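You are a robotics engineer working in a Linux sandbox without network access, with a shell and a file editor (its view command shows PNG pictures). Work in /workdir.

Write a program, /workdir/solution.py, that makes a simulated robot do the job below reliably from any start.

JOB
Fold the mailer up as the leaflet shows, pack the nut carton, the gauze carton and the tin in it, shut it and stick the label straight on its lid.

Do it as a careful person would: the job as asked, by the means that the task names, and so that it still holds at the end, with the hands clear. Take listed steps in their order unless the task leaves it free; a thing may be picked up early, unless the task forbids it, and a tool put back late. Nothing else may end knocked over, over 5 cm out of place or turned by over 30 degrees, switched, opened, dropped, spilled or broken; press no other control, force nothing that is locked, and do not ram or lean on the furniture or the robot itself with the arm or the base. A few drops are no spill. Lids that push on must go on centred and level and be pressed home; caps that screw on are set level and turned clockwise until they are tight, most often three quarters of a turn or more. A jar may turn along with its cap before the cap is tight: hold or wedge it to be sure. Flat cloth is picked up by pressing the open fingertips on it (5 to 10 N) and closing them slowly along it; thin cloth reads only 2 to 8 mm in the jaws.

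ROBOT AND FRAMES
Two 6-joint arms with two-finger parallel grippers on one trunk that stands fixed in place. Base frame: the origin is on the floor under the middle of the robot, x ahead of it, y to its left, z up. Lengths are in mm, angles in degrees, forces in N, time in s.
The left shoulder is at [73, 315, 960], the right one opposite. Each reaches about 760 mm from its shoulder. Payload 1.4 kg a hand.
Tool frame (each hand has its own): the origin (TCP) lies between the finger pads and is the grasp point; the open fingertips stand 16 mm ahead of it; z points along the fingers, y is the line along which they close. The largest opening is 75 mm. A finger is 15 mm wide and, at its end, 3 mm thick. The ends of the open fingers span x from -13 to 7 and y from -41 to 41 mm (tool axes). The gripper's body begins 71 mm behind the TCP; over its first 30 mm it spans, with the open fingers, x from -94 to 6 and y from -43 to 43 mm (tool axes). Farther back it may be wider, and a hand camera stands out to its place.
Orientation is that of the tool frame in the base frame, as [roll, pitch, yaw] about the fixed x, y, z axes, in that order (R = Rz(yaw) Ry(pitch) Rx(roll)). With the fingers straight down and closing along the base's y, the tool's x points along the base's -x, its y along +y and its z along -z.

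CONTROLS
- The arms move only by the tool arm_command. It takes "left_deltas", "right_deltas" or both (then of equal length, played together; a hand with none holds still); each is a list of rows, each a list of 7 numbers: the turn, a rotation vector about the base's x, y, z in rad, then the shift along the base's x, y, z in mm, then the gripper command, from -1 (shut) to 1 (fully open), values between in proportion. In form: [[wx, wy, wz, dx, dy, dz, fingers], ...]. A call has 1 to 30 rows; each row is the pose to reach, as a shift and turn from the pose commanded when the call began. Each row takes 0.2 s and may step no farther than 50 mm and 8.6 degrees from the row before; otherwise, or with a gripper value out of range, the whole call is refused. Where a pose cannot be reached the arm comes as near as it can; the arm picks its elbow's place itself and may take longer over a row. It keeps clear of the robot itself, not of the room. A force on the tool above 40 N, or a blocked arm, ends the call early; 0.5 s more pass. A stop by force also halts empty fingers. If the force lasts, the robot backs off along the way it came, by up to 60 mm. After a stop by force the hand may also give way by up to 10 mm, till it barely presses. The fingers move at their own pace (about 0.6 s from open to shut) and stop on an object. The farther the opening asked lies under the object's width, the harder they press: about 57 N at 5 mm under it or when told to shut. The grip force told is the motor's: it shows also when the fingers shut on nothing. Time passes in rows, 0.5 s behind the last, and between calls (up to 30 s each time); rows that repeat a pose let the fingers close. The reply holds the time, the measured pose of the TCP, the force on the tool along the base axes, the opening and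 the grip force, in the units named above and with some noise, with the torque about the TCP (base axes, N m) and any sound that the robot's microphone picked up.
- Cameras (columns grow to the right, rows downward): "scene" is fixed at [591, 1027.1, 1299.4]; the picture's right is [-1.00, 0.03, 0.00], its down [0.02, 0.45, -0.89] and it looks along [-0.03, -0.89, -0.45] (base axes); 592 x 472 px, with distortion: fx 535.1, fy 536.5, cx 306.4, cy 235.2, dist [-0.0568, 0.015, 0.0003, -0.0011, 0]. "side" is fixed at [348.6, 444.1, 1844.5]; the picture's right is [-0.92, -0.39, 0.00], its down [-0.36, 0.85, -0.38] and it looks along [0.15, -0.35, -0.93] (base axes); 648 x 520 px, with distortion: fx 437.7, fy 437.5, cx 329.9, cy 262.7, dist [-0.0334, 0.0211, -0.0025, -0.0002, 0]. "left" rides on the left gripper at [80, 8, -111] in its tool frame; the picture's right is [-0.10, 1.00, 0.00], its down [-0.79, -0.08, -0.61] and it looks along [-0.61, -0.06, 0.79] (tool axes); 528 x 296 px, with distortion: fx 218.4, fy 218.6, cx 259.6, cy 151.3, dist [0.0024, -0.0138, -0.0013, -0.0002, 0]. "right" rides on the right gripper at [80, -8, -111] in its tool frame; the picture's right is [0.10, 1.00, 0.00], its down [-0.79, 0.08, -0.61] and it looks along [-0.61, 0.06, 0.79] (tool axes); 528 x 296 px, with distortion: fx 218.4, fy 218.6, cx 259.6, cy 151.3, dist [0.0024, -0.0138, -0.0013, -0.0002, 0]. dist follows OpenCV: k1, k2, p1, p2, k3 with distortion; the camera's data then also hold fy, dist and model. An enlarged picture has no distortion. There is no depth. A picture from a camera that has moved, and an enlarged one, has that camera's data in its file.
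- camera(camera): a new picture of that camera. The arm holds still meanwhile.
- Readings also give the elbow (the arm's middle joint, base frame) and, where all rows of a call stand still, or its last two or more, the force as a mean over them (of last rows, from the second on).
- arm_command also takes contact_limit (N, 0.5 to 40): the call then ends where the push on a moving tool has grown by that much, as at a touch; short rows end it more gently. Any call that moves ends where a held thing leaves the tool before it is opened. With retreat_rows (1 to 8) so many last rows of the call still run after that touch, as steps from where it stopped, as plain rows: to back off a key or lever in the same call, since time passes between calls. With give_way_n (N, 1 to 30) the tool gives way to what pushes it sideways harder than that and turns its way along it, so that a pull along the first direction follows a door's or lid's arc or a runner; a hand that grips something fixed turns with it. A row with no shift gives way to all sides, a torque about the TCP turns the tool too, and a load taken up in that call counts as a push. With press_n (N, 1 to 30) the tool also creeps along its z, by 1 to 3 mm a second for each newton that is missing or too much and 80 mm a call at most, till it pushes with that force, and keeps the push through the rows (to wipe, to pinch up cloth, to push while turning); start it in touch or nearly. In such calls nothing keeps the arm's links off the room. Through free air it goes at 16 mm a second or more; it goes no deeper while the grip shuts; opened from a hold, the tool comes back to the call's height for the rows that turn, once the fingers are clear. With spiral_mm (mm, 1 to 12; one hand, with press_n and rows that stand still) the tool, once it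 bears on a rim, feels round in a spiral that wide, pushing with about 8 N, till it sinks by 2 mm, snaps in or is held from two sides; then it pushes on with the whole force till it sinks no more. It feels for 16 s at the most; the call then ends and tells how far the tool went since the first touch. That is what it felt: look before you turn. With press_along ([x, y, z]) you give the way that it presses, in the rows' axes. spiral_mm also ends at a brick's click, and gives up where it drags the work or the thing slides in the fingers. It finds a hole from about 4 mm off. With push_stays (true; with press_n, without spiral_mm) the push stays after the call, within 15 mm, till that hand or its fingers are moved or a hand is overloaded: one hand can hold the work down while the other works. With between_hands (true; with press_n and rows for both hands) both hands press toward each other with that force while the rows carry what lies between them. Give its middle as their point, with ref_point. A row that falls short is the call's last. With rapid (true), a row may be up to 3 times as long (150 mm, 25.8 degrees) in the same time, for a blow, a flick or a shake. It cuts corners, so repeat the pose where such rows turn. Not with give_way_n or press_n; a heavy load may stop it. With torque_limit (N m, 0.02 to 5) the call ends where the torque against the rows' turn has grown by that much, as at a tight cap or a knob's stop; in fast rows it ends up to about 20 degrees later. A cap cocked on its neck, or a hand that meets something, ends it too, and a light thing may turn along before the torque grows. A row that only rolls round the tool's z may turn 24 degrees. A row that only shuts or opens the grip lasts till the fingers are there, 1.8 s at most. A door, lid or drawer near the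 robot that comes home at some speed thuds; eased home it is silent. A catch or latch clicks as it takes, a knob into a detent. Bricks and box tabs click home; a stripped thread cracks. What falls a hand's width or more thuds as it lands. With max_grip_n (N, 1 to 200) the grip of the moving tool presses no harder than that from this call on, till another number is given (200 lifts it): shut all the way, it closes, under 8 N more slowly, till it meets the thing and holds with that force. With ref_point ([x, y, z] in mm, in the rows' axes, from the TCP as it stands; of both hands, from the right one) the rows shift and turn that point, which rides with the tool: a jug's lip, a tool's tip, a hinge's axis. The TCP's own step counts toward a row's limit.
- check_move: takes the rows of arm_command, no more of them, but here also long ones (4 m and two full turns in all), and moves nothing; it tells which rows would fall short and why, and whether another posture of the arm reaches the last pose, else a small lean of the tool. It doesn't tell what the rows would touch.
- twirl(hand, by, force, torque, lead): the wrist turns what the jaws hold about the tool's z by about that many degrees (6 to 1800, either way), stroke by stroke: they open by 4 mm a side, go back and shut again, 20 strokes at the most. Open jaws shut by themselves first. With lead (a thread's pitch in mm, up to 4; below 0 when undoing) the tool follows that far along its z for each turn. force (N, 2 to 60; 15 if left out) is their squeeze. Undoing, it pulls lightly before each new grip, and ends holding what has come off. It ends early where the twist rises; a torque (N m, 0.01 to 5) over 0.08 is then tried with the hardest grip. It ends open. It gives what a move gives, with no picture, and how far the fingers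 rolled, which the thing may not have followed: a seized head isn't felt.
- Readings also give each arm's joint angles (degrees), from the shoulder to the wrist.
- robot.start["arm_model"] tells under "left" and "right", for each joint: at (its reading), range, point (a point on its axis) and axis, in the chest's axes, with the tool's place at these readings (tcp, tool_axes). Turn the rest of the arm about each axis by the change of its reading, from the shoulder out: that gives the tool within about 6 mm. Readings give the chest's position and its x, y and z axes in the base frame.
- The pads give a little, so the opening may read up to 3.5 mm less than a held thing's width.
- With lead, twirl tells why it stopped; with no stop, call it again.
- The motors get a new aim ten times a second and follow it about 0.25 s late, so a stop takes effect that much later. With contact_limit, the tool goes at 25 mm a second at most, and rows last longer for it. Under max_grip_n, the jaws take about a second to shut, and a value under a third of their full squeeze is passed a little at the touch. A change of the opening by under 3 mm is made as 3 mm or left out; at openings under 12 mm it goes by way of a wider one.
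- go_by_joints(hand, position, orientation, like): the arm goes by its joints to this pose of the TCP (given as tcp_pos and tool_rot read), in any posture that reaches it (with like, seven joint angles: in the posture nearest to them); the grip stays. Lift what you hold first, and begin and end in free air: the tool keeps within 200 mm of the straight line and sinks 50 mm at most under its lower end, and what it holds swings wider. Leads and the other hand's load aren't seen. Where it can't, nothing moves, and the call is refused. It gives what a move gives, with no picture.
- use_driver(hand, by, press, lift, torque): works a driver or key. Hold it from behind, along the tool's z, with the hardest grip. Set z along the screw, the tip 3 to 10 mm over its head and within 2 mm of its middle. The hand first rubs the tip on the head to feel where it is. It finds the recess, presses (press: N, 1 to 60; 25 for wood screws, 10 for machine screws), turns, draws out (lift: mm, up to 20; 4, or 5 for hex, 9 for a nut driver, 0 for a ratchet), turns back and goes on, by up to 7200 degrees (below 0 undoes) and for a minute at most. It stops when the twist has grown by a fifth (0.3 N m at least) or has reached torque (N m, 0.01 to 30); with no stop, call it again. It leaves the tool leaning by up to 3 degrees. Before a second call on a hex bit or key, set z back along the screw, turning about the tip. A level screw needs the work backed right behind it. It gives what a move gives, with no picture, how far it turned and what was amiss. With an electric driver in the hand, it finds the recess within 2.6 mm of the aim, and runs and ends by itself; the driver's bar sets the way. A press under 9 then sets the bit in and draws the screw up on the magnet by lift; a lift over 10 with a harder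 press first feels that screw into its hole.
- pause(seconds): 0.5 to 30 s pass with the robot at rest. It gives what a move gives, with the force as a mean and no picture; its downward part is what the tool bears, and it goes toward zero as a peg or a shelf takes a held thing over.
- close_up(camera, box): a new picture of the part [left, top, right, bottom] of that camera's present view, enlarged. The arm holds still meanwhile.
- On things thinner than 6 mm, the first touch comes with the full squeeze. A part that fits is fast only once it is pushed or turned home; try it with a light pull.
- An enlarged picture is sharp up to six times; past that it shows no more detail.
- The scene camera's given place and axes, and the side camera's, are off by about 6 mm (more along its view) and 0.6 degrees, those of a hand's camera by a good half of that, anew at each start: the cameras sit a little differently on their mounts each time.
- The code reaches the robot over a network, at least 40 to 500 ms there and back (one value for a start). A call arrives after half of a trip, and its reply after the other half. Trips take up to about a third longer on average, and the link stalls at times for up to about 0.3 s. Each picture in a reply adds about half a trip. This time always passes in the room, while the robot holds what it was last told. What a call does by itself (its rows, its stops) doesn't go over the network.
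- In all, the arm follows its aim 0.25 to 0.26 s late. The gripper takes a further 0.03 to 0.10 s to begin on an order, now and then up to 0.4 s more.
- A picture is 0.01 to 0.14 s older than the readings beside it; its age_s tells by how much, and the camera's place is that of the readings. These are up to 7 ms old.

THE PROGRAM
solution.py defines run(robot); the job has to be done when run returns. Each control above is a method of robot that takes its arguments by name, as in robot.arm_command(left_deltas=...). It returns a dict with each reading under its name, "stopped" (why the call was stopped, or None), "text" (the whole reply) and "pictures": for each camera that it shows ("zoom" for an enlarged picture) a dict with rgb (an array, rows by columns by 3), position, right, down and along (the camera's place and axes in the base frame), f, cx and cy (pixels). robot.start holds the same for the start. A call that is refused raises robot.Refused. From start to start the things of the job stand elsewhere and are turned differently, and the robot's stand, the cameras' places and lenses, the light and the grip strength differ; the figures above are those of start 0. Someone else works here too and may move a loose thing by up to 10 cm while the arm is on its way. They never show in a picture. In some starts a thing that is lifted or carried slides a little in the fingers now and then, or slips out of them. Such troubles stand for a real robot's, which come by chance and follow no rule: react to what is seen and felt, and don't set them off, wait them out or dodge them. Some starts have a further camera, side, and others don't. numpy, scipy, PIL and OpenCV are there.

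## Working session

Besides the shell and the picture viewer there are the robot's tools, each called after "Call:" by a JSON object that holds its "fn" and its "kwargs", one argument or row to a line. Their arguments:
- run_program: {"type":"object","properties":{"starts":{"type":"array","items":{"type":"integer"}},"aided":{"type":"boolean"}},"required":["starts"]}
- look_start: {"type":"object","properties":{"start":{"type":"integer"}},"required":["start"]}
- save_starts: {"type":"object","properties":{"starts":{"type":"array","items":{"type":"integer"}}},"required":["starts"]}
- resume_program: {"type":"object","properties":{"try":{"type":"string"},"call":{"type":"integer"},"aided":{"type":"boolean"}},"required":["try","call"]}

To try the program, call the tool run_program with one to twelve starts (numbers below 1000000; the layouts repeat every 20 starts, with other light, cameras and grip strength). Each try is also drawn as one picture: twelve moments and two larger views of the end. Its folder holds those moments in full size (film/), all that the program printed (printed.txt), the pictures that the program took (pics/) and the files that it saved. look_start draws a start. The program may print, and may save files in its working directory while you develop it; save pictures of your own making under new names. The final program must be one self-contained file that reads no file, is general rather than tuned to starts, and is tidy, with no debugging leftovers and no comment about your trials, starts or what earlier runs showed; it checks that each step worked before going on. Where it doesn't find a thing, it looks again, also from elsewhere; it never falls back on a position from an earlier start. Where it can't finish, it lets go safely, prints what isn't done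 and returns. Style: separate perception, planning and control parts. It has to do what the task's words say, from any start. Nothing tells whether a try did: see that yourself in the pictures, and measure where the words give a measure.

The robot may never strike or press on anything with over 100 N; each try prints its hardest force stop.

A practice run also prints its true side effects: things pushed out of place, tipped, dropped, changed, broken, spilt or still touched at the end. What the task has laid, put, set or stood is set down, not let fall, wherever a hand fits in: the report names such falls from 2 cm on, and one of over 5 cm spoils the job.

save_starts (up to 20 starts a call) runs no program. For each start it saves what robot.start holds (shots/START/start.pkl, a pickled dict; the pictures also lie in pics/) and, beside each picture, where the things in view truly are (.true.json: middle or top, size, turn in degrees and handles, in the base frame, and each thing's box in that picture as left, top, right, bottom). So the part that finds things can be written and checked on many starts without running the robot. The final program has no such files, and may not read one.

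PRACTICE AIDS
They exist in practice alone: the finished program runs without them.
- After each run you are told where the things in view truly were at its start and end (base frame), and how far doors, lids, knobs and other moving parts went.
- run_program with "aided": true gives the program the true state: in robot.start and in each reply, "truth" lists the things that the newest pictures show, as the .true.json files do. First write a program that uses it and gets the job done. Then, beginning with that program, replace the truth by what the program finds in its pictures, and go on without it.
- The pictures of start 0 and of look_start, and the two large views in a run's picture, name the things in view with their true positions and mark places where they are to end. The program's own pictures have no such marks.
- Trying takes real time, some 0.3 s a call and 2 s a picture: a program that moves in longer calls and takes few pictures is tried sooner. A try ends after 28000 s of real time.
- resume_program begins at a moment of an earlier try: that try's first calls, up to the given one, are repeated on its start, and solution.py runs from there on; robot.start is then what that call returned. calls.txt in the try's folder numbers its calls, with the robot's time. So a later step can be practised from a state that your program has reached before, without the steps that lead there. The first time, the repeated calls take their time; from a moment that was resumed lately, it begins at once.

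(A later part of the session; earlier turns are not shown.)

```bash
cd /workdir && sed -n 1,380p src/plan.py
```

```text
BEAM_FRONT, BEAM_TOP = 166.0, 862.0
HAND_MARGINS = vec(*[0, 2, 5, 7] * 2, 8, 8, 10, 8, 8)
DRAG_PRESS, PRY_GAP, GRIP_DEPTH = 8.0, 66.0, 20.0
FINGER_BACK, PALM = vec(-14, 0, 1), vec(6, 0, -56)
HOME, BOX_PLACE = vec(385, 0, -89), vec(406, 10, -78)
ACROSS = {'L': -1, 'R': 1}
OTHER = {'left': 'right', 'right': 'left'}


class Failed(Exception):
    """A step could not be done."""


class Moved(Failed):
    """A thing is no longer where it was seen."""


class Goal:
    """A true tool pose to pass through: the opening there, a force to push with, the folds expected by then and the
    panels that the fingers are meant to touch; alone, if the other hand has left by then; snug, by how much the
    usual margins are cut."""

    def __init__(self, pose, gap=None, push=(0, 0, 0), folds=None, touch=(), alone=False, snug=0):
        self.pose, self.gap, self.push = pose, gap, vec(*push)
        self.folds, self.touch, self.alone, self.snug = folds or {}, touch, alone, snug


def thinned(points, cell):
    return points[np.unique(np.round(points / cell).astype(int), axis=0, return_index=True)[1]]


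def filled(solid, cell):
    """Points spread through a convex solid."""
    size = np.linalg.norm(np.ptp(solid, axis=0))
    shares = np.linspace(0, 1, int(size / cell) + 2)[:, None, None, None]
    return thinned((solid[:, None] * shares + solid[None] * (1 - shares)).reshape(-1, 3), cell)


class Shape:
    """Convex solids that move together."""

    def __init__(self, solids, cell):
        planes = [np.unique(ConvexHull(s).equations.round(4), axis=0) for s in solids]
        self.solids, self.planes = solids, np.vstack(planes)
        self.first = np.cumsum([0] + [len(p) for p in planes[:-1]])
        self.points = thinned(np.vstack([filled(s, cell) for s in solids]), cell)
        self.low, self.high = self.points.min(0) - 50, self.points.max(0) + 50

    def distances(self, pose, cloud):
        """From each solid to the nearest point of the cloud, 50 mm at most."""
        local = apply(inverse(pose), cloud)
        local = local[((local > self.low) & (local < self.high)).all(1)]
        if not len(local):
            return np.full(len(self.first), 50.0)
        heights = self.planes[:, :3] @ local.T + self.planes[:, 3:]
        return np.minimum([part.max(0).min() for part in np.split(heights, self.first[1:])], 50)


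@lru_cache(None)
def hand_shape(hand, gap):
    return Shape(hand_solids(hand, gap), 12)


FINGER_POINTS = np.vstack([filled(hand_solids('left', 0)[k], 1.5) for k in (0, 1, 4, 5)])
ARM_SHAPES = [(link, Shape([solid], 25)) for link, solid in ARM_SOLIDS]


def _panel_points():
    grid = np.mgrid[-240:241:8, -128:297:8].reshape(2, -1).T
    points = {}
    for index, name in enumerate(PANELS):
        flat = np.vstack([grid[off_outline(name, grid) < 0], EDGE_POINT[EDGE_PANEL == index]])
        points[name] = np.column_stack([flat, np.full(len(flat), CARD / 2)])
    return points


PANEL_POINTS = _panel_points()


def foremost(R, direction, gap=0.0):
    """The point of the fingertips (tool frame) that leads when the tool, turned by R, goes this way."""
    corners = np.array([(x, k * (gap / 2 + y), 16) for x in (-3, 6) for y in (0, 2) for k in (-1, 1)])
    weights = np.exp(2 * corners @ (R.T @ unit(direction)))
    return weights @ corners / weights.sum()


def placed(R, point, part=TIP):
    """The tool pose that brings this part of the tool to a point."""
    return frame(R, point - R @ part)


def fan(R, leans=(0,), swings=(0,), twists=(0,), weights=(1, 1, 1)):
    """Orientations round R, each with a cost: leant about its x, swung about the closing line, twisted about the
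    fingers; and each of them also half a turn round."""
    out = []
    for angles in product(leans, swings, twists):
        turned = R @ rot((1, 0, 0), angles[0]) @ rot((0, 1, 0), angles[1]) @ rot(UP, angles[2])
        cost = np.dot(weights, np.square(angles)) / 900
        out += [(cost, turned), (cost, turned * (-1, -1, 1))]
    return out


def facing(z, y):
    """Tool orientation with the fingers along z, closing along y."""
    return aim(z, np.cross(y, z))


def elbow_room(shape, frames, arms):
    """What is left over the margin to the other arm; it counts for less than room elsewhere."""
    return 0.5 * min(shape.distances(frames[6], arms).min() - 8,
                     *(part.distances(frames[link], arms)[0] - 8 for link, part in ARM_SHAPES[1:]))


def beam_room(points):
    return np.maximum(points[:, 0] - BEAM_FRONT, points[:, 2] - BEAM_TOP).min()


class Planner:
    """Finds hand orientations and ways that are in reach and clear of everything."""

    def __init__(self, world, laden):
        self.world, self.solids, self.things, self.laden = world, {}, {}, laden
        self.random = np.random.default_rng(0)

    def avoid(self, name, solid):
        self.solids[name], self.things[name] = solid, filled(solid, np.ptp(solid, axis=0).max() / 14)

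    def table_room(self, places):
        """For each place (x, y, yaw), how far the flat blank stays from the other things."""
        taken, origin = np.zeros((700, 700), np.uint8), vec(-200, -700)
        for solid in self.solids.values():
            cv2.fillConvexPoly(taken, cv2.convexHull(np.round((solid[:, :2] - origin) / 2).astype(np.int32)), 1)
        taken[:, :int(BEAM_FRONT - 40 - origin[0]) // 2] = 1
        free = 2 * (cv2.distanceTransform(1 - taken, cv2.DIST_L2, 5) - cv2.distanceTransform(taken, cv2.DIST_L2, 5))
        x, y, turn = places[..., 0], places[..., 1], np.radians(places[..., 2])
        c, s, room = np.cos(turn), np.sin(turn), np.inf
        for u, v in thinned(EDGE_POINT, 9):
            cells = np.clip(np.round((np.stack([x + c * u - s * v, y + s * u + c * v], -1) - origin) / 2), 0, 699).astype(int)
            room = np.minimum(room, free[cells[..., 1], cells[..., 0]])
        return room

    def home(self):
        """The best place (x, y, yaw) to fold the blank in."""
        places = HOME + np.moveaxis(np.mgrid[-10:16:5, -120:121:3, -12:13:2], 0, -1).reshape(-1, 3)
        room = self.table_room(places)
        cost = np.square((places - HOME) / (10, 100, 4)).sum(1) + np.maximum(0, 5 - room) ** 2 / 6 + np.maximum(0, 1 - room / 30)
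        return places[cost.argmin()]

    def way_home(self, home, table_edge):
        """Places through which the blank can be dragged home, from where it lies."""
        cell, first = vec(15, 15, 7.5), (-4, -18, -24)
        places = home + cell * (np.moveaxis(np.indices((22, 37, 49)), 0, -1) + first)
        cost = 1 + np.maximum(0, 20 - self.table_room(places)) ** 2 / 40 + np.maximum(0, places[..., 0] - 450) / 60
        cost += np.maximum(0, table_edge + 90 - places[..., 0] + 45 * np.sin(np.radians(places[..., 2])))
        now = self.world.x[[0, 1, 5]] - home
        start = tuple(np.clip(np.round(vec(*now[:2], wrap(now[2])) / cell) - first, 0, np.subtract(cost.shape, 1)).astype(int))
        steps = [(step, np.linalg.norm(step)) for step in product((-1, 0, 1), repeat=3) if any(step)]
        todo, onward = [(0.0, tuple(-i for i in first), None)], {}
        while start not in onward:
            total, node, towards = heappop(todo)
            if node not in onward:
                onward[node] = towards
                for step, length in steps:
                    near = tuple(a + b for a, b in zip(node, step))
                    if near not in onward and all(0 <= i < n for i, n in zip(near, cost.shape)):
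                        heappush(todo, (total + length * cost[near], near, node))
        way, node = [self.world.ground], onward[start] or start
        while node:
            way.append(flat_frame(*places[node]))
            node = onward[node]
        return way

    def packing_place(self, hand, name, pose):
        """A place for the mailer in which this hand can pack the item; the present one, if that will do."""
        def cost(place):
            with suppress(Failed):
                return self.choose(hand, *packing(self.world, name, pose, place))[0]
            return np.inf
        now, rightmost = self.world.x[[0, 1, 5]], self.solids['feeder'][:, 1].max() + 150
        if cost(now) < 3.5 or within_walls(self.world, pose):
            return now
        places = [vec(x, max(y, rightmost), yaw) for y in (BOX_PLACE[1], -30, -70) for x, yaw in (BOX_PLACE[::2], (392, -88))]
        return min([now] + places, key=lambda place: max(cost(place), 2))

    def mailer_cloud(self, folds=None, panels=PANELS):
        frames = self.world.panels(**(folds or {}))
        cloud = np.vstack([np.zeros((0, 3))] + [apply(frames[name], PANEL_POINTS[name]) for name in panels])
        return cloud[cloud[:, 2] > TABLE + 4]

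    def commanded(self, hand, q, push):
        """The joint angles that the robot is told, and checks for collisions with itself."""
        return q - self.world.x[self.world.at[hand]][:6] + (strain(hand, q, push) if push is not None and push.any() else 0)

    def arm_cloud(self, hand, pose, gap, push=None):
        points, q = hand_shape(hand, round(gap)).points, joints_for(hand, pose)
        if q is None:
            return apply(pose, points)
        parts = []
        for frames in link_frames(hand, q), link_frames(hand, self.commanded(hand, q, push)):
            parts += [apply(frames[6], points)] + [apply(frames[link], shape.points) for link, shape in ARM_SHAPES]
        return thinned(np.vstack(parts), 12)

    def swept(self, hand, goals):
        return thinned(np.vstack([self.arm_cloud(hand, g.pose, g.gap, g.push) for g in goals]), 12)

    def room(self, folds=None, without=()):
        return np.vstack([self.mailer_cloud(folds, [p for p in PANELS if p not in without]), *self.things.values()])

    def joint_room(self, hand, q, push=None):
        """How many degrees the tightest joint has left while it pushes."""
        both = np.array([self.commanded(hand, q, None), self.commanded(hand, q, push)])
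        return min((both - LIMITS[:, 0]).min(), (LIMITS[:, 1] - both).min(), both[:, 2].min() - 25) - 3

    def reaches(self, hand, pose):
        q = joints_for(hand, pose)
        return q is not None and self.joint_room(hand, q) > -2

    def clearance(self, hand, q, gap, room, arms, tips=None):
        """What is left over the margins round the arm. Fingertips may touch unless they are given a margin."""
        frames, shape = link_frames(hand, q), hand_shape(hand, round(gap))
        heights = np.array([(solid @ frames[6][2, :3]).min() for solid in shape.solids]) + frames[6][2, 3] - TABLE - CARD
        left = np.minimum(shape.distances(frames[6], room), heights)
        if tips is None:
            left[[0, 4]] = 50
        left = (left - np.maximum(HAND_MARGINS, tips or 0)).min()
        if tips and hand in self.laden:
            tip = apply(frames[6], TIP)
            left = min(left, np.linalg.norm(room - tip, axis=1).min(initial=tip[2] - TABLE) - 50)
        own = np.vstack([apply(frames[6], shape.points)] + [apply(frames[k], s.points) for k, s in ARM_SHAPES[1:]])
        left = min(left, beam_room(own) - 8)
        for link, part in ARM_SHAPES:
            left = min(left, part.distances(frames[link], room[::4] if link > 1 else own[:len(shape.points)])[0] - (6 if link > 1 else 15))
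        return min(left, elbow_room(shape, frames, arms))

    def rate(self, hand, goals, arms, rooms, limit=np.inf):
        """What these goals cost for want of room; infinite if they are out of reach, collide or cost over the limit."""
        joints = [joints_for(hand, g.pose) for g in goals]
        if not goals or any(q is None or self.joint_room(hand, q) < 0 for q in joints):
            return np.inf
        slack = min(self.joint_room(hand, q, g.push) for q, g in zip(joints, goals))
        cost, tight = np.inf if slack < 0 else max(0, 1 - slack / 8) ** 2, 0.0
        for q, goal in sorted(zip(joints, goals), key=lambda _: self.random.random()):
            if cost + tight >= limit:
                return np.inf
            key = (*goal.folds.items(), *goal.touch)
            if key not in rooms:
                rooms[key] = self.room(goal.folds, goal.touch), self.mailer_cloud(goal.folds, goal.touch)
            room, touched = rooms[key]
            touched = touched[(touched - goal.pose[:3, 3]) @ goal.pose[:3, 2] < -38]
            left = goal.snug + self.clearance(hand, q, goal.gap, np.vstack([room, touched]), arms[:0] if goal.alone else arms)
            if goal.push.any():
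                told = link_frames(hand, self.commanded(hand, q, goal.push))
                left = min(left, elbow_room(hand_shape(hand, round(goal.gap)), told, arms),
                           beam_room(apply(told[6], hand_shape(hand, round(goal.gap)).points)))
            tight = max(tight, np.inf if left < -4 else 2 * max(0, 1 - left / 8) ** 2 + 2 * max(0, -left))
        return cost + tight

    def choose(self, hand, options, path, arms=np.zeros((0, 3))):
        """Of options (cost, *arguments), the one whose path(*arguments) is cheapest, counting want of room. Returns its
        cost and its goals. A list of paths is gone through in turn, the options being orientations."""
        if isinstance(path, list):
            return self.chain(hand, options, path, arms)
        rooms, best = {}, (np.inf, None)
        for cost, *arguments in sorted(options, key=lambda option: option[0]):
            if cost >= best[0]:
                break
            goals = path(*arguments)
            cost += self.rate(hand, goals, arms, rooms, best[0] - cost)
            if cost < best[0]:
                best = cost, goals
        if best[1] is None:
            raise Failed(f'no clear pose for the {hand} hand')
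        return best

    def chain(self, hand, turns, stages, arms):
        """Best-first search for an orientation at each stage that differs little from the one before."""
        flat, order = np.array([R.ravel() for _, R in turns]), count()
        todo = sorted((cost, next(order), 0, i, [], False) for i, (cost, _) in enumerate(turns))
        rooms, rated, passed = {}, set(), 0
        while todo and passed < 1500:
            cost, _, stage, i, goals, known = heappop(todo)
            if known and stage == len(stages) - 1:
                return cost / len(stages) + 1, goals
            if known:
                passed += 1
                angles = np.degrees(np.arccos(np.clip((flat @ flat[i] - 1) / 2, -1, 1)))
                for k in np.flatnonzero(angles < 19):
                    heappush(todo, (cost + turns[k][0] + (angles[k] / 25) ** 2 - 1, next(order), stage + 1, k, goals, False))
            elif (stage, i) not in rated:
                rated.add((stage, i))
                more = stages[stage](turns[i][1])
                cost += self.rate(hand, more, arms, rooms)
                if cost < np.inf:
                    heappush(todo, (cost, next(order), stage, i, goals + more, True))
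        raise Failed(f'the {hand} hand gets no farther than stage {max(rated)[0]} of its stroke')

    def route(self, hand, start, end, gap, arms):
        """Joint angles along a clear way between two poses."""
        room, a, b = self.room(), joints_for(hand, start), joints_for(hand, end)
        if a is None or b is None:
            raise Failed(f'the {hand} hand cannot get there')
        ends = [(q, min(0.0, self.clearance(hand, q, gap, room, arms, 14) - 1)) for q in (a, b)]

        def steps(p, q):
            return np.linspace(p, q, int(np.abs((q - p) * (1, 1, 1, .6, .5, .3)).max() / 1.5) + 2)[1:]

        def clear(p, q):
            for s in self.random.permutation(steps(p, q)):
                allowed = min(0.0, *(short * (1 - np.abs(s - e).max() / 25) for e, short in ends))
                if self.clearance(hand, s, gap, room, arms, 14) < allowed:
                    return False
            return True

        def beside(pose, spread):
            shift = self.random.uniform(0, spread) * UP - self.random.uniform(0, spread) * pose[:3, 2]
            turn = rot_of(self.random.normal(0, spread / 500, 3))
            q = joints_for(hand, frame(turn @ pose[:3, :3], pose[:3, 3] + shift + self.random.normal(0, spread / 3, 3)))
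            return q if q is not None and self.joint_room(hand, q) > 0 else None

        trees, way = ([[a]], [[b]]), [a, b] if clear(a, b) else None
        for attempt in range(400):
            if way:
                break
            mine, theirs = trees[attempt % 2], trees[1 - attempt % 2]
            branch = mine[self.random.integers(len(mine))]
            q = beside(link_frames(hand, branch[-1])[6], self.random.uniform(30, 130))
            if q is not None and clear(branch[-1], q):
                mine.append(branch + [q])
                meet = min(theirs, key=lambda other: np.abs(other[-1] - q).sum())
                if clear(q, meet[-1]):
                    way = (mine[-1] + meet[::-1])[::-1 if attempt % 2 else 1]
        if not way:
            raise Failed(f'no clear way for the {hand} hand')
        for i in range(len(way) - 2, 0, -1):
            if clear(way[i - 1], way[i + 1]):
                del way[i]
        return [s for p, q in zip(way, way[1:]) for s in steps(p, q)[::-2][::-1]]


def viewing(hand, target, bearing, dip, distance, rolls=(0,)):
    """The hand's camera looks at a point, from about this far, along about this bearing and dip."""
    def path(turn, steeper, farther, off, roll):
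        along = rot(UP, bearing + turn) @ rot((0, 1, 0), min(dip + steeper, 89))[:, 0]
        right = rot(along, roll) @ unit(np.cross(UP, along))
        axes = rot(right, off - 16) @ np.column_stack([right, np.cross(along, right), along])
        return [Goal(frame(axes, target - along * (distance + farther)) @ inverse(MOUNTS[hand]), 0)]
    changes = product(range(-40, 41, 10), range(-18, 19, 6), (-50, 0, 50), (-6, 0, 6), rolls)
    return [(np.square(np.divide(c, (25, 15, 70, 15, 200))).sum(), *c) for c in changes], path


def hovering(hand, middle, ahead, aside, height, lean, slant, twist, gap):
    """The hand hovers near a point on the table; ahead and aside are seen from its shoulder."""
    out = unit((middle - BASE[hand]) * (1, 1, 0))
    across = np.cross(UP, out)
    turns = fan(aim(lean * out + slant * across - UP, rot(UP, twist) @ -out), (-12, 0, 12), (-12, 0, 12))
    return turns, lambda R: [Goal(frame(R, middle + ahead * out + aside * across + height * UP), gap)]


def dragging(world, hand, places, table_edge):
    """The shut fingertips bear on the flat blank, to the hand's side of its middle, and go with it through places."""
    frames = world.panels()
    spots = np.vstack([p[(off_outline(name, p) < -18) & (apply(frames[name], p)[:, 2] < TABLE + 6)] for name, p in PANEL_POINTS.items()])
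    tracks = np.array([apply(place, spots) for place in places])
    middle = tracks.mean((0, 1))
    wanted = (min(middle[0], 420), middle[1] + 100 * SIDE[hand], middle[2])
    track = tracks[:, np.argmin(np.linalg.norm(tracks - wanted, axis=2).mean(0) +
                                1000 * (tracks[..., 0].min(0) < table_edge + 35))] + CARD / 2 * UP
    ways = np.diff(track, axis=0)
    ways /= np.linalg.norm(ways, axis=1)[:, None] + 2

    def path(R):
        part = foremost(R, -UP)
        goals = [Goal(placed(R, track[0] + up * UP, part), 0) for up in (35, 6, -1)]
        goals += [Goal(placed(R, p, part), 0, DRAG_PRESS * (0.6 * way - UP)) for p, way in zip(track, [0 * UP, *ways])]
        return goals + [Goal(placed(R, track[-1] + 35 * UP, part), 0)]
    ahead = unit((track.mean(0) - BASE[hand]) * (1, 1, 0))
    return fan(aim(0.3 * ahead - UP, -ahead), (-10, 0, 10), range(-24, 25, 8), weights=(2, 2, 0)), path
```

```bash
cd /workdir && sed -n 380,740p src/plan.py
```

```text
def edge_track(world, creases, panel, edge, inward, angles):
    """For each angle of these creases: the folds, where a point of the panel's edge is, and the way into the panel."""
    for angle in angles:
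        folds = dict.fromkeys(creases, angle)
        F = world.panels(**folds)[panel]
        yield folds, apply(F, (*edge, 0)), F[:3, :3] @ unit((*inward, 0))


def rear_pad(R, ahead, gap, depth):
    """A point on the pad that faces ahead, this far from the finger's end."""
    return vec(foremost(R, -UP, gap)[0], np.sign(-R[:, 1] @ ahead) * gap / 2, TIP[2] - depth)


def prying(world, creases, panel, edge, inward, force, angle):
    """One finger's pad lies flush on the cut edge of a flat panel, carries it up by friction and sets it down again."""
    angles = angle * vec(0, .2, .5, .75, 1)
    arc = list(edge_track(world, creases, panel, edge, inward, angles))
    _, start, ahead = arc[0]

    def path(R):
        pad = rear_pad(R, ahead, PRY_GAP, 0.5)
        goals = [Goal(placed(R, start - back * ahead + up * UP, pad), PRY_GAP) for back, up in ((12, 45), (9, 10), (7, 0))]
        goals += [Goal(placed(rot(np.cross(UP, ahead), 0.6 * a) @ R, p, pad), PRY_GAP, force * way - 4 * UP * (a == 0), folds)
                  for a, (folds, p, way) in zip(angles, arc)]
        return goals
    return fan(facing(0.1 * ahead - UP, ahead), swings=range(-32, 33, 8), weights=(0, 3, 0)), path


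def taking(world, creases, panel, edge, inward, force, angle, states):
    """One finger reaches under a slightly raised edge and lifts it until the panel lies between the open fingers, which
    then shut and carry it through these states."""
    now = world.folds[creases[-1]]
    shares = np.linspace(0, 1, 7)
    arc = list(edge_track(world, creases, panel, edge, inward, now + shares * (angle - now)))
    start, ahead = arc[0][1], unit(arc[0][2] * (1, 1, 0))
    face = np.cross(arc[-1][2], np.cross(UP, ahead))
    under = np.clip(start[2] - TABLE, 3, GRIP_DEPTH)

    def path(R):
        pad = rear_pad(R, ahead, PRY_GAP, under)
        goals = [Goal(placed(R, start - back * ahead + up * UP, pad), PRY_GAP) for back, up in ((20, 50), (12, 10), (9, 0))]
        end = facing(R[:, 2] - (R[:, 2] @ face) * face, np.sign(R[:, 1] @ face) * face)
        for s, (folds, p, way) in zip(shares, arc):
            pad[2] = TIP[2] - under - (GRIP_DEPTH - under) * max(0, 2 * s - 1)
            push = force * min(1, 2 - 2 * s) * unit(way + ahead)
            goals.append(Goal(placed(blend(frame(R), frame(end), s)[:3, :3], p, pad), PRY_GAP, push, folds))
        grip = placed(end, p + CARD / 2 * face, pad * (1, 0, 1))
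        return goals + [Goal(pose, 0, folds=state, touch=(panel,), alone=state is not folds)
                        for pose, state in zip(carrying(world, grip, panel, [folds] + states), [folds] + states)]
    return fan(facing(0.33 * ahead - UP, ahead), (-4, 0, 4), range(-32, 33, 8), weights=(9, 3, 0)), path


def carrying(world, pose, panel, states):
    """The poses of a tool that grips a panel while the mailer goes through these states, from the first on."""
    frames = [world.panels(**folds)[panel] for folds in states]
    return [F @ inverse(frames[0]) @ pose for F in frames]


def behind(F, panel, edge, inward, depth, R, finger=0):
    """The tool pose in which the shut fingers (or the one on this side), reaching this far past an edge, just touch the
    panel's outer face; None if they stand too steeply to it."""
    slant = np.arcsin(max(0, -F[:3, 2] @ R[:, 2]))
    for share in (1, .75, .5) if slant < np.radians(48) else ():
        pose = placed(R, apply(F, (*(edge + share * depth * np.cos(slant) * unit(inward)), 0)), foremost(R, F[:3, 2]))
        local = apply(inverse(F) @ pose, FINGER_POINTS[FINGER_POINTS[:, 1] * finger >= 0])
        pose[:3, 3] -= local[off_outline(panel, local) <= 0, 2].max(initial=0) * F[:3, 2]
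        if above_table(pose) is pose:
            return pose


def above_table(pose):
    short = TABLE + 2.5 - apply(pose, foremost(pose[:3, :3], -UP))[2]
    return frame(p=short * UP) @ pose if short > 0 else pose


def leaving(goal, F, inward, depth, room):
    """Two goals that take the fingers off a panel's outer face and out from behind it."""
    away = unit(-F[:3, 2] - 2 * max(F[2, 2], 0) * F[:3, :2] @ unit(inward))
    near = above_table(frame(p=room * away) @ goal.pose)
    return [Goal(pose, 0, folds=goal.folds) for pose in (near, frame(p=8 * away - (depth + 25) * near[:3, 2]) @ near)]


SWEEPS = {'front': ('front', (-25, -123.9), (0, 1), 15, (0, .5, -1), range(-24, 37, 12), (1, .3, .1)),
          'back': ('tuck', (-71.9, 255), (1, 0), 32, (1, .3, -.4), range(-36, 37, 12), (.3, .3, .03))}
WALL_BENDING = 120.0


def sweeping(world, wall, angle, squeeze):
    """The shut fingers push the front wall from outside, or the back wall by the tuck flap's side, round its crease and
    ease it back. At the peak they push harder by the squeeze."""
    G, now = world.ground[:3, :3], world.folds[wall]
    panel, edge, inward, depth, pointing, leans, weights = SWEEPS[wall]
    lever = (edge + depth * unit(inward) - PANELS[wall][1]) @ PANELS[wall][2]
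    arc = [(a, min(1, (a - now) / 35) * WALL_BENDING / lever + squeeze * (a == angle))
           for a in np.linspace(now, angle, int((angle - now) / 15) + 2)]
    arc += [(a, 0) for a in np.linspace(angle, max(now, 0.6 * angle), 4)[1:]]
    arc = [(a, force, world.panels(tilt=0, **{wall: a})[panel]) for a, force in arc]

    def stage(i, R):
        a, force, F = arc[i]
        goal = Goal(behind(F, panel, edge, inward, depth, R), 0, force * F[:3, 2], {'tilt': 0, wall: a}, (panel,))
        if goal.pose is None or -F[:3, 2] @ R[:, 2] > 0.65:
            return []
        if i == len(arc) - 1:
            return [goal] + leaving(goal, F, inward, depth, 10 + lever / 8)
        return [goal] if i else leaving(goal, F, inward, depth, 10)[::-1] + [goal]
    turns = fan(facing(G @ pointing, G[:, 1]), leans, range(-36, 37, 12), range(-84, 85, 14), weights)
    return turns, [partial(stage, i) for i in range(len(arc))]


GRIPS = {'front': ('front', 38, -94, 37), 'back': ('lid', 58, 210, 52), 'tuck': ('tuck', -5, 255, 42)}


def grasping(world, hand, wall, states):
    """The fingers take a wall from above (the back wall by the lid), on the hand's own side, and carry it through
    these states."""
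    panel, x, y, lean = GRIPS[wall]
    F, k = world.panels()[panel], -SIDE[hand]

    def path(R, inward):
        pose, touch = placed(R, apply(F, (k * (x - inward), y, CARD / 2))), tuple(carried_by(panel))
        goals = [Goal(pose @ frame(p=-back * UP), 36, touch=touch) for back in (60, 0)]
        poses = carrying(world, pose, panel, [{}] + states)[1:]
        return goals + [Goal(P, 0, folds=folds, touch=touch, alone=True) for P, folds in zip(poses, states)]
    along = F[:3, :2] @ (-k * np.tan(np.radians(lean)), -np.sign(y))
    turns = fan(facing(along, F[:3, 2]), swings=range(-15, 16, 5), weights=(0, 5, 0))
    return [(cost + inward / 12, R, inward) for cost, R in turns for inward in (0, 12, 24, 36)], path


def turning(world, name, angle):
    """The shut fingertips take an ear or a wing round its upright crease and ease it back."""
    k, m, G, now = ACROSS[name[-1]], -1 if name.startswith('front') else 1, world.ground[:3, :3], world.folds[name]
    x, y, most = (129, 186, 1.5) if name.startswith('wing') else (121, 90, 1.0)

    def stage(a, force, end, R):
        F = world.panels(**{name: a})[name]
        pose = behind(F, name, (x * k, y * m), (0, -m), 0, R)
        if pose is None or -apply(inverse(F) @ pose, foremost(R, F[:3, 2]))[2] > 8:
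            return []
        goal = Goal(pose, 0, force * F[:3, 2], {name: a}, (name,))
        return ([goal] + leaving(goal, F, (0, -m), 30, 14))[::end] if end else [goal]
    stages = [partial(stage, a, min(most, (a - now) / 25), -1 if a == now else 0)
              for a in np.linspace(now, angle, int((angle - now) / 15) + 2)]
    stages += [partial(stage, a, 0, int(a == 90)) for a in (130, 110, 90)]
    return fan(facing(G @ (-.4 * k, .2 + .2 * m, -1), G[:, 1]), range(-27, 28, 9), range(-27, 28, 9), range(-84, 85, 12), (.3, .3, .05)), stages


def raising(world, tag):
    """While the mailer is rolled away from it, one finger's pad gets far under a side flap, and raises it as the mailer
    comes down."""
    k, G, name = ACROSS[tag], world.ground[:3, :3], 'outer' + tag
    now, panel = world.folds[name], 'inner' + tag
    lift = max(0, 37 - now) * 145 / (233 + resting_edge(world.folds, 'RL'[k > 0]))
    angles = [*np.linspace(now, 88, int((88 - now) / 11) + 2), 70, 52]

    def stage(i, R):
        folds = {name: angles[i], 'roll': -k * lift * max(0, 1 - i / 4)}
        F, outside = world.panels(**folds)[panel], np.sign(k * G[:, 0] @ R[:, 1])
        pose, gap = behind(F, panel, (k * 233, -10), (-k, 0), 46, R, outside), max(30, 66 - 9 * i)
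        if pose is None or -F[:3, 2] @ R[:, 2] > 0.6:
            return []
        force = np.interp(i, (0, 1, 3, 5), (0, 2, 2.2, 1)) * (i < len(angles) - 2)
        goal = Goal(pose @ frame(p=(0, -outside * gap / 2, 0)), gap, force * F[:3, 2], folds, (name, 'top' + tag, panel))
        off = [Goal(frame(p=F[:3, :3] @ (k * out, 0, -9)) @ goal.pose, gap + 8, folds=folds, touch=goal.touch) for out in (0, 66)]
        return off[::-1] * (i == 0) + [goal] + off * (i == len(angles) - 1)
    turns = fan(facing(G @ (-k, .45, -1), G @ (1, 0, -k)), range(-24, 25, 6), range(-24, 25, 6), (0,), (1, .5, 0))
    return turns, [partial(stage, i) for i in range(len(angles))]


def rolling(world, tag):
    """One finger rolls the inner wall of a raised side flap over and down; if it has been rolled before, the other finger
    first rights the outer wall. The last goals have the double wall between the fingers, the palm on its ridge, and
    the hand clear of it."""
    k, G, inward = ACROSS[tag], world.ground, (-ACROSS[tag], 0)
    outer, _, inner = creases = [name + tag for name in ('outer', 'top', 'inner')]
    touch, shut = (*creases, 'front_ear' + tag, 'back_ear' + tag), dict.fromkeys(creases, 90)
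    now = min(world.folds[outer], 85)
    begun = [now, *(np.clip(world.folds[name], 0, 70) for name in creases[1:])]

    def righting(angle, R):
        frames, outside = world.panels(**{outer: angle}), np.sign(k * G[:3, 0] @ R[:, 1])
        pose = behind(frames[outer], outer, (k * 159, -10), inward, 14, R, outside)
        if pose is None or apply(inverse(frames[inner]) @ pose, TIP - (0, outside * 54, 0))[2] > 18:
            return []
        goal = Goal(pose @ frame(p=(0, -outside * 27, 0)), 54, (angle > now) * frames[outer][:3, 2], {outer: angle}, touch)
        off = [Goal(goal.pose @ frame(p=(0, 4 * outside, -back)), 54, touch=touch) for back in (60, 0)]
        return [goal] if angle > now else off + [goal]

    def turning_over(total, R):
        folds = {name: np.clip(total - 90 * i - sum(begun[i + 1:]), begun[i], 90) for i, name in enumerate(creases)}
        F, across = world.panels(**folds)[inner], k * G[:3, 0] @ R[:, 1]
        pose = behind(F, inner, (k * 233, -10), inward, 25, R, -np.sign(across))
        if pose is None or (total > 215 and abs(across) < 0.99):
            return []
        gap = np.clip(99 - k * apply(inverse(G) @ pose, TIP)[0], 0, 75) if total > 100 else 0
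        force = np.interp(total, (90, 120, 150), (1, 3.5, 2)) * (total > sum(begun))
        goal = Goal(pose @ frame(p=(0, np.sign(across) * gap / 2, 0)), gap, force * F[:3, 2], folds, touch)
        return [goal] if force else leaving(goal, F, inward, 25, 20)[::-1] + [goal]

    def straddling(R):
        seated = placed(R, apply(G, (k * 84.8, -33, 75)), PALM)
        height = apply(seated, foremost(R, -UP))[2] - TABLE
        if abs(G[:3, 0] @ R[:, 1]) < 0.99 or R[2, 0] > -0.4:
            return []
        return [Goal(pose, gap, folds=shut, touch=touch, snug=snug) for pose, gap, snug in
                ((frame(p=max(4, 24 - height) * UP) @ seated, 34, 4), (seated, 9, 8), (seated @ frame(p=-100 * UP), 34, 0))]
    turns = fan(facing(G[:3, :3] @ (0, .6, -1), G[:3, 0]), range(-54, 55, 9), range(-24, 25, 6), (0,), (.2, .5, 0))
    if sum(world.folds[name] for name in creases) > 255:
        return turns, lambda R: straddling(R)[-1:] + straddling(R)
    rise = np.linspace(now, 90, int((90 - now) / 13) + 2).tolist()
    stages = [partial(righting, a) if sum(begun[1:]) > 50 else partial(turning_over, sum([a] + begun[1:])) for a in rise]
    stages += [partial(turning_over, total) for total in np.linspace(105, 250, 11) if total > 95 + sum(begun[1:])]
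    return turns, stages + [straddling]


def holding(world, hand, spots, force, states):
    """The shut fingertips press a flat panel on the table, at one of these spots (cost, x, y), while the mailer goes
    through these states."""
    inward, rocked = world.ground[:3, 0] * SIDE[hand], world.panels()['base']
    turns = fan(facing(0.3 * inward - UP, world.ground[:3, 1]), range(-45, 46, 15), range(-36, 37, 12), (-45, 0, 45, 90),
                (.5, .5, .01))

    def path(R, spot):
        p, part = apply(world.ground, (*spot, CARD)), foremost(R, -UP)
        above = p + max(0, apply(rocked, (*spot, 0))[2] - TABLE) * UP
        goals = [Goal(placed(R, above - 30 * R[:, 2], part), 0), Goal(placed(R, above + 6 * UP, part), 0),
                 Goal(placed(R, p - UP, part), 0, folds=states[0])]
        return goals + [Goal(placed(R, p, part), 0, -force * UP, folds) for folds in states]
    return [(cost + more + max(0, R[:, 0] @ inward), R, spot) for cost, R in turns for more, *spot in spots], path


BERTHS = {'gauze carton': ((23, 24), (27, 29), -11), 'tin': ((25, -22), (29, -17), 5), 'nut carton': ((-28, 3), (-32, 3), -6)}


def within_walls(world, pose):
    return all(np.abs(apply(inverse(world.ground), pose[:3, 3]))[:2] < (78, 50))


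def packing(world, name, pose, place=None):
    """The fingers take an item, which stands in this pose, by its sides, set it down in the mailer and slide it into
    its berth. BERTHS has these two spots, and how far ahead of its middle the item is held."""
    folds = {} if place is None else {'place': tuple(place)}
    floor = (flat_frame(*place) if folds else world.ground) @ frame(p=CARD * UP)
    width, (*spots, ahead) = ITEMS[name][0], BERTHS[name]
    first, slack = (90, 14) if within_walls(world, pose) else (45, 22)

    def path(lean, more, turn):
        take = pose @ frame(rot(UP, turn)) @ reaching_in(lean + more, 0, ahead)
        put, end = (floor @ reaching_in(lean, x, y + ahead) for x, y in spots)
        goals = [(take, up, width + slack) for up in (first, 20, 0)] + [(take, max(first, 50), width)]
        goals += [(put, up, width) for up in (90, 24, 1)] + [(end, 0, width + 6)]
        return [Goal(frame(p=up * UP) @ P, gap, folds=folds, snug=6) for P, up, gap in goals]
    lean = np.interp(np.mean(spots, 0)[1] + ahead, (-18, -3, 5, 17), (26, 34, 38, 40))
    turns = range(0, 360, 15) if name == 'tin' else (0, 180)
    return [(abs(off) / 4 + abs(more) / 3, lean + off, more, turn)
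            for off, more, turn in product((-2, 0, 2), (-12, -6, 0, 7, 14), turns)], path


def reaching_in(lean, x, y):
    """The pose, over a floor, of fingers that close along its x and lean towards its front."""
    R = aim(rot((1, 0, 0), lean) @ -UP, (0, -1, 0))
    return placed(R, vec(x, y, 3.5), foremost(R, -UP))


def pressing(world, hand, x, y, z, gap, force, lean, states=({},)):
    """The fingertips, lined up across the mailer and leaning to the hand's side, bear on a spot from above."""
    G = world.ground
    p = apply(G, (x, y, z))

    def path(R):
        part = foremost(R, -UP, gap)
        goals = [Goal(placed(R, p + up * UP, part), gap) for up in (30, 5)]
        return goals + [Goal(placed(R, p, part), gap, -force * UP, folds) for folds in states]
    down = G[:3, :3] @ (SIDE[hand] * np.tan(np.radians(lean)), 0, -1)
    return fan(facing(down, G[:3, 0]), range(-10, 11, 5), range(-30, 31, 10), weights=(9, 1, 0)), path


def closing(world, hand, spot, angles, force):
    """The shut fingertips stay on one spot of the lid and push it through these angles."""
    G = world.ground[:3, :3]

    def stage(i, R):
        folds = dict(lid=angles[i])
        F = world.panels(**folds)['lid']
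        pose = placed(R, apply(F, (*spot, 0)), foremost(R, F[:3, 2]))
        local = apply(inverse(F) @ pose, FINGER_POINTS)
        sunk = local[off_outline('lid', local) <= 0, 2].max(initial=0)
        if sunk > (8 if angles[i] < 40 else 1):
            return []
        goal = Goal(frame(p=-sunk * F[:3, 2]) @ pose, 0, force * F[:3, 2] * (angles[i] > angles[max(0, i - 1)]), folds, ('lid', 'tuck'))
        off = [Goal(frame(p=-14 * F[:3, 2]) @ goal.pose @ frame(p=-back * UP), 0, folds=folds) for back in (0, 30)]
        return off[::-1] * (i == 0) + [goal] + off * (i == len(angles) - 1)
    turns = fan(facing(G @ (0.4 * SIDE[hand], 0.2, -1), G[:, 0]), range(-32, 33, 8), range(-24, 25, 8), range(-75, 76, 15), (.3, .1, .05))
    return turns, [partial(stage, i) for i in range(len(angles))]


def flap_folds(y, z):
    """The folds of lid and tuck flap that bring the flap's edge to this place over the upright mailer."""
    lid, flap = 103.8, 63.4
    chord = vec(54.1 - y, z - 72.6)
    tuck = np.arccos(np.clip((chord @ chord - lid ** 2 - flap ** 2) / (2 * lid * flap), -1, 1))
    lean = np.arctan2(*chord) - np.arctan2(flap * np.sin(tuck), lid + flap * np.cos(tuck))
    return dict(back=90, lid=np.degrees(lean), tuck=np.degrees(tuck))


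def tucking(world, hand):
    """The backs of the shut fingers push the tuck flap's edge towards the lid's hinge, so that the lid rises, until it
    is over the inside; there they dip behind the front wall, like a shoehorn."""
    G = world.ground
    _, y0, z0 = apply(inverse(G) @ world.panels()['tuck'], (0, 292.4, CARD / 2))
    track = [(y0, z0)] * 3 + list(np.linspace((y0, z0), (-48, 100), 5)[1:]) + [(-33, 99), (-33, 81)]
    offs = [(-20, 50), (-12, 0)] + [(0, 0)] * (len(track) - 2)

    def path(R):
        goals = [Goal(placed(R, apply(G, (20 * SIDE[hand], y + dy, z + dz)), FINGER_BACK), 0,
                      min(2.0, (y - y0) / 5) * G[:3, 1], flap_folds(y, z), ('tuck',), snug=3)
                 for (y, z), (dy, dz) in zip(track, offs)]
        goals[-1].pose = about(apply(goals[-1].pose, TIP), G[:3, 0], 6) @ goals[-1].pose
        return goals
    leant = aim(G[:3, :3] @ rot((1, 0, 0), 35) @ -UP, -G[:3, 1])
    return fan(leant, range(-20, 21, 10), (-4, 0, 4), weights=(1, 20, 0))[::2], path


LABEL_SPOT, LABEL_HOLD, LABEL_DROOP = vec(15, 2, 72), 31.0, 6.0
LAYING_SLOPES = [(abs(slope - 32) / 4, slope) for slope in range(28, 47, 2)]


def peeling(world, label):
    """The fingers, sloping down to it, pinch the label's overhanging end by its faces and lift it off the feeder, in
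    a grip in which they can also lay it."""
    def path(swing, slope, side, laid):
        R = rot((-1, 0, 0), slope) @ rot(UP, swing) @ facing((0, 1, 0), side * UP)
        pinch = label @ placed(R, vec(np.interp(swing, (-80, -25, 25, 80), (-18, 0, 0, 18)), -LABEL_HOLD, 0))
        before = frame(p=label[:3, :3] @ rot(UP, swing) @ (0, -36, 0)) @ pinch
        goals = [Goal(before, 22), Goal(pinch, 22), Goal(frame(p=90 * UP) @ pinch, 0)]
        return goals + laying(world, flush_grip(label, pinch))[1](laid)
    return [(abs(swing - 20) / 15 + abs(slope - 30) / 4 + cost, swing, slope, side, laid)
            for swing, slope, side in product(range(-80, 81, 5), (26, 30, 34, 38, 42), (1, -1)) for cost, laid in LAYING_SLOPES[::2]], path


def flush_grip(label, pose):
    """The tool's pose in the label's frame, once fingers that shut in this pose have turned it flush with their pads."""
    grip = inverse(label) @ pose
    return about(apply(grip, TIP), (1, 0, 0), np.degrees(np.arctan2(-grip[2, 2], grip[1, 2]))) @ grip


def laying(world, grip):
    """The fingers, which have this pose in the label's frame, set its far end on the lid and lower the rest."""
    def path(slope):
        track = (-37, 90), (-16, 55), (-20, 40), (-27, 25), (-31, 10)
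        return [Goal(world.ground @ frame(rot((-1, 0, 0), slope), LABEL_SPOT + (0, y, z)) @ frame(p=(0, LABEL_HOLD, 0)) @ grip,
                     0, snug=4) for y, z in track]
    return LAYING_SLOPES, path
```

```bash
cd /workdir && cat src/ctl.py; ./mk.sh 086_start35 shut_lid < /tmp/e.py
```

```text
DEAD_UP, DEAD_DOWN = vec(.33, 1.28, .72, .75, .72, .55), vec(.33, 1.4, 1.1, .75, .72, .55)


def read_pose(reply, hand):
    return frame(Rotation.from_euler('xyz', reply[hand + '_tool_rot'], degrees=True).as_matrix(), reply[hand + '_tcp_pos'])


def row_between(start, end, gap):
    return np.r_[rotvec_of(end[:3, :3] @ start[:3, :3].T), end[:3, 3] - start[:3, 3], np.clip(gap / 37.5 - 1, -1, 1)].tolist()


def lead(heading):
    """How far a joint's aim has to run ahead of it to overcome its friction."""
    return heading * np.where(heading > 0, DEAD_UP, DEAD_DOWN)


class Rig:
    """Drives the soft arms to true poses, and takes pictures."""

    def __init__(self, robot, world):
        self.robot, self.world, self.reply = robot, world, robot.start
        self.aimed = {h: read_pose(self.reply, h) for h in HANDS}
        self.heading = {h: np.zeros(6) for h in HANDS}
        self.gap = {h: min(75.0, self.reply[h + '_finger_gap']) for h in HANDS}
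        self.push = {h: np.zeros(3) for h in HANDS}
        self.sounds, self.adrift, self.laden = [], set(), set()
        for hand in HANDS:
            MOUNTS[hand] = inverse(self.aimed[hand]) @ View(robot.start['pictures'][hand]).given
        self.cameras = {name: View(p, name, self.postures()) for name, p in robot.start['pictures'].items()}
        self.goal = {h: self.tool(h) for h in HANDS}

    def joints(self, hand):
        q = joints_for(hand, read_pose(self.reply, hand))
        coarse = np.delete(np.array(self.reply[hand + '_joint angles'], float), 2)
        return coarse if q is None or np.abs(q - coarse).max() > 0.5 else (q + coarse) / 2

    def posture(self, hand):
        return Posture(hand, self.joints(hand), self.heading[hand], max(0.0, self.reply[hand + '_finger_gap']))

    def postures(self):
        return {h: self.posture(h) for h in HANDS}

    def tool(self, hand):
        return self.world.tool(self.posture(hand))

    def tip(self, hand):
        return apply(self.tool(hand), TIP)

    def force(self, hand):
        return np.array(self.reply.get(hand + '_mean force', self.reply[hand + '_ft_force']), float)

    def met_nothing(self, hand):
        """Whether the pushing fingertips have run ahead of their goal as they do in free air."""
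        push = self.push[hand]
        return (self.tip(hand) - apply(self.goal[hand], TIP)) @ push > 2.2 * push @ push

    def opening(self, hand):
        return self.reply[hand + '_finger_gap']

    def _joints_to_read(self, hand, pose, heading, error):
        """The joint readings at which the tool truly has this pose; error is the last known read-to-true step."""
        for _ in range(2):
            read = pose @ inverse(error)
            q = joints_for(hand, read)
            if q is None:
                raise Failed(f'the {hand} arm cannot reach {np.round(pose[:3, 3])}')
            error = inverse(read) @ self.world.tool(Posture(hand, q, heading, 0))
        exact = joints_for(hand, pose @ inverse(error))
        return q if exact is None else exact, error

    def _aims(self, hand, goals):
        """Poses to command for these goals, ahead of them by the joints' friction and the push; with the headings."""
        last, heading, out = self.joints(hand), self.heading[hand].copy(), []
        error = inverse(link_frames(hand, last)[-1]) @ self.tool(hand)
        play = self.world.x[self.world.at[hand]][18:24]
        for goal in goals:
            q, error = self._joints_to_read(hand, goal.pose, heading, error)
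            turned = np.where(np.abs(q - last) > 0.12, np.sign(q - last), heading)
            q += (turned - heading) * play
            last = np.where((q - last) * turned > 0, q, last)
            heading = turned
            aim = np.clip(q + lead(heading) + strain(hand, q, goal.push), LIMITS[:, 0] + .7, LIMITS[:, 1] - .7)
            out.append((link_frames(hand, aim)[-1], goal.gap, heading))
        return out

    def _resample(self, paths, speed, turn):
        """Cut the hands' paths, which have equally many goals, into rows of at most this length and turn."""
        rows = {h: [] for h in paths}
        last = {h: Goal(self.goal[h], self.gap[h], self.push[h]) for h in paths}
        for i in range(max(map(len, paths.values()))):
            ends = {h: p[min(i, len(p) - 1)] for h, p in paths.items()}
            ends = {h: g if isinstance(g, Goal) else Goal(g) for h, g in ends.items()}
            parts = 1 + int(max(max(*np.divide(apart(last[h].pose, ends[h].pose), (speed, turn)),
                                    np.linalg.norm(ends[h].push - last[h].push) / 2) for h in paths))
            for h, b in ends.items():
                a = last[h]
                gap = a.gap if b.gap is None else b.gap
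                rows[h] += [Goal(blend(a.pose, b.pose, s), a.gap + s * (gap - a.gap), a.push + s * (b.push - a.push))
                            for s in np.arange(1, parts + 1) / parts]
                last[h] = rows[h][-1]
        return rows

    def _send(self, aims, **options):
        """Play rows of (pose, opening, heading). A call also ends where card gives in the fingers or a single row is
        out of reach; the rows then go on."""
        mishaps = 0
        while any(aims.values()):
            steps = {h: [] for h in aims}
            for row in zip(*aims.values()):
                before = [steps[h][-1][0] if steps[h] else self.aimed[h] for h in aims]
                parts = 1 + int(max(max(np.divide(apart(A, end[0]), (48, 8.3))) for A, end in zip(before, row)))
                for h, A, (B, *rest) in zip(aims, before, row):
                    steps[h] += [(blend(A, B, (k + 1) / parts), *rest) for k in range(parts)]
            rows = {h + '_deltas': [row_between(self.aimed[h], P, gap) for P, gap, _ in steps[h][:30]] for h in aims}
            self.reply = self.robot.arm_command(**rows, **options)
            self.after_call()
            text, stopped = self.reply['text'], self.reply['stopped']
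            short = {h for h in steps if h + ' hand out of reach' in text}
            ended = re.search(r'row (\d+)', text) if stopped or short else None
            done = int(ended[1]) if ended else 30
            aims = {h: todo[done:] or todo[-1:] * bool(stopped) for h, todo in steps.items()}
            for h, todo in steps.items():
                self.aimed[h], self.gap[h], self.heading[h] = todo[:max(1, done - (h in short))][-1]
            self.adrift |= short
            if stopped:
                for h in HANDS:
                    aims.setdefault(h, [(self.aimed[h], self.gap[h], self.heading[h])] * max(map(len, aims.values())))
                    self.aimed[h] = read_pose(self.reply, h)
            mishaps += 1 if 'left the tool' in text and not self.laden else 9 * bool(stopped) + 2 * len(short)
            if mishaps > 8:
                for h in HANDS if stopped else short:
                    self.goal[h], self.push[h] = self.tool(h), np.zeros(3)
                    self.adrift.add(h)
                raise Failed(stopped or 'a pose is out of reach')

    def after_call(self):
        for line in self.reply['text'].splitlines():
            if line.startswith('heard:'):
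                self.sounds += [sound.strip() for sound in line[6:].split(',')]

    def move(self, paths, speed=25.0, turn=6.0, dwell=1, **options):
        """Lead one hand or both through goals (or bare poses). Speed and turn are per row."""
        rows = self._resample(paths, speed, turn)
        aims = {h: self._aims(h, r) for h, r in rows.items()}
        for h, r in rows.items():
            self.goal[h], self.push[h] = r[-1].pose, r[-1].push
        self._send({h: a + a[-1:] * dwell for h, a in aims.items()}, **options)

    def grip(self, hand, gap, force=200):
        """Move only the fingers. Returns the opening at which they end."""
        self._send({hand: [(self.aimed[hand], gap, self.heading[hand])] * (8 if gap == 0 else 3)}, max_grip_n=force)
        return self.opening(hand)

    def regain(self, hand):
        """After a call that ended early the commanded pose is unsure: in free air, command it anew. Returns whether
        that was needed."""
        aim = joints_for(hand, self.aimed[hand])
        if hand not in self.adrift and aim is not None and np.abs(aim - self.joints(hand)).max() < 2.5:
            return False
        pose = read_pose(self.reply, hand)
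        try:
            self.reply = self.robot.go_by_joints(
                hand=hand, position=pose[:3, 3].tolist(),
                orientation=Rotation.from_matrix(pose[:3, :3]).as_euler('xyz', degrees=True).tolist())
        except self.robot.Refused:
            return False
        self.aimed[hand], self.goal[hand] = pose, self.tool(hand)
        self.adrift.discard(hand)
        return True

    def wait(self, seconds):
        self.reply = self.robot.pause(seconds=seconds)
        self.after_call()

    def settle(self, hand, within=1.0, tries=4):
        """In free air, nudge the joints until the fingertip is this near its goal. Returns how near it is."""
        for attempt in range(tries + 1):
            miss = np.linalg.norm(self.tip(hand) - apply(self.goal[hand], TIP))
            if miss <= within or attempt == tries:
                return miss
            now, heading = self.joints(hand), self.heading[hand]
            frames = link_frames(hand, now)
            q, _ = self._joints_to_read(hand, self.goal[hand], heading, inverse(frames[6]) @ self.tool(hand))
            levers = np.radians(joint_levers(hand, frames, apply(frames[6], TIP))).T
            wanted, best = apply(self.goal[hand], TIP) - self.tip(hand), None
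            for flips in np.ndindex(2, 1, 2, 2, 2, 1):
                way = np.where(flips, -1, 1) * np.where(heading == 0, 1, heading)
                A = np.vstack([levers, np.eye(6) * 0.6]) * way
                size, cost = nnls(A, np.r_[wanted, 0.6 * (q - now)])
                cost += 0.35 * sum(flips)
                if best is None or cost < best[0]:
                    best = cost, way, size * way
            _, way, change = best
            play = self.world.x[self.world.at[hand]][18:24]
            aim = np.where(way == heading, joints_for(hand, self.aimed[hand]), now + lead(way) + 2 * play * way) + change
            aim = np.clip(aim, LIMITS[:, 0] + .7, LIMITS[:, 1] - .7)
            self._send({hand: [(link_frames(hand, aim)[-1], self.gap[hand], way)] * 2})

    def picture(self, camera, around=None):
        """A new view; with points to keep in it, an enlarged one."""
        if around is None:
            picture = self.robot.camera(camera=camera)['pictures'][camera]
        else:
            whole = self.cameras[camera]
            whole.postures = self.postures()
            pixels = whole.project(around, self.world.camera_pose(whole))
            low = np.clip(pixels.min(0) - 4, 0, whole.size - 40)
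            high = np.clip(pixels.max(0) + 4, low + 40, whole.size)
            picture = self.robot.close_up(camera=camera, box=[int(v) for v in (*low, *high)])['pictures']['zoom']
        return self.world.adopt(View(picture, camera, self.postures()))
resume 086_start35 call ['613', '1469.1'] 1469.1
```

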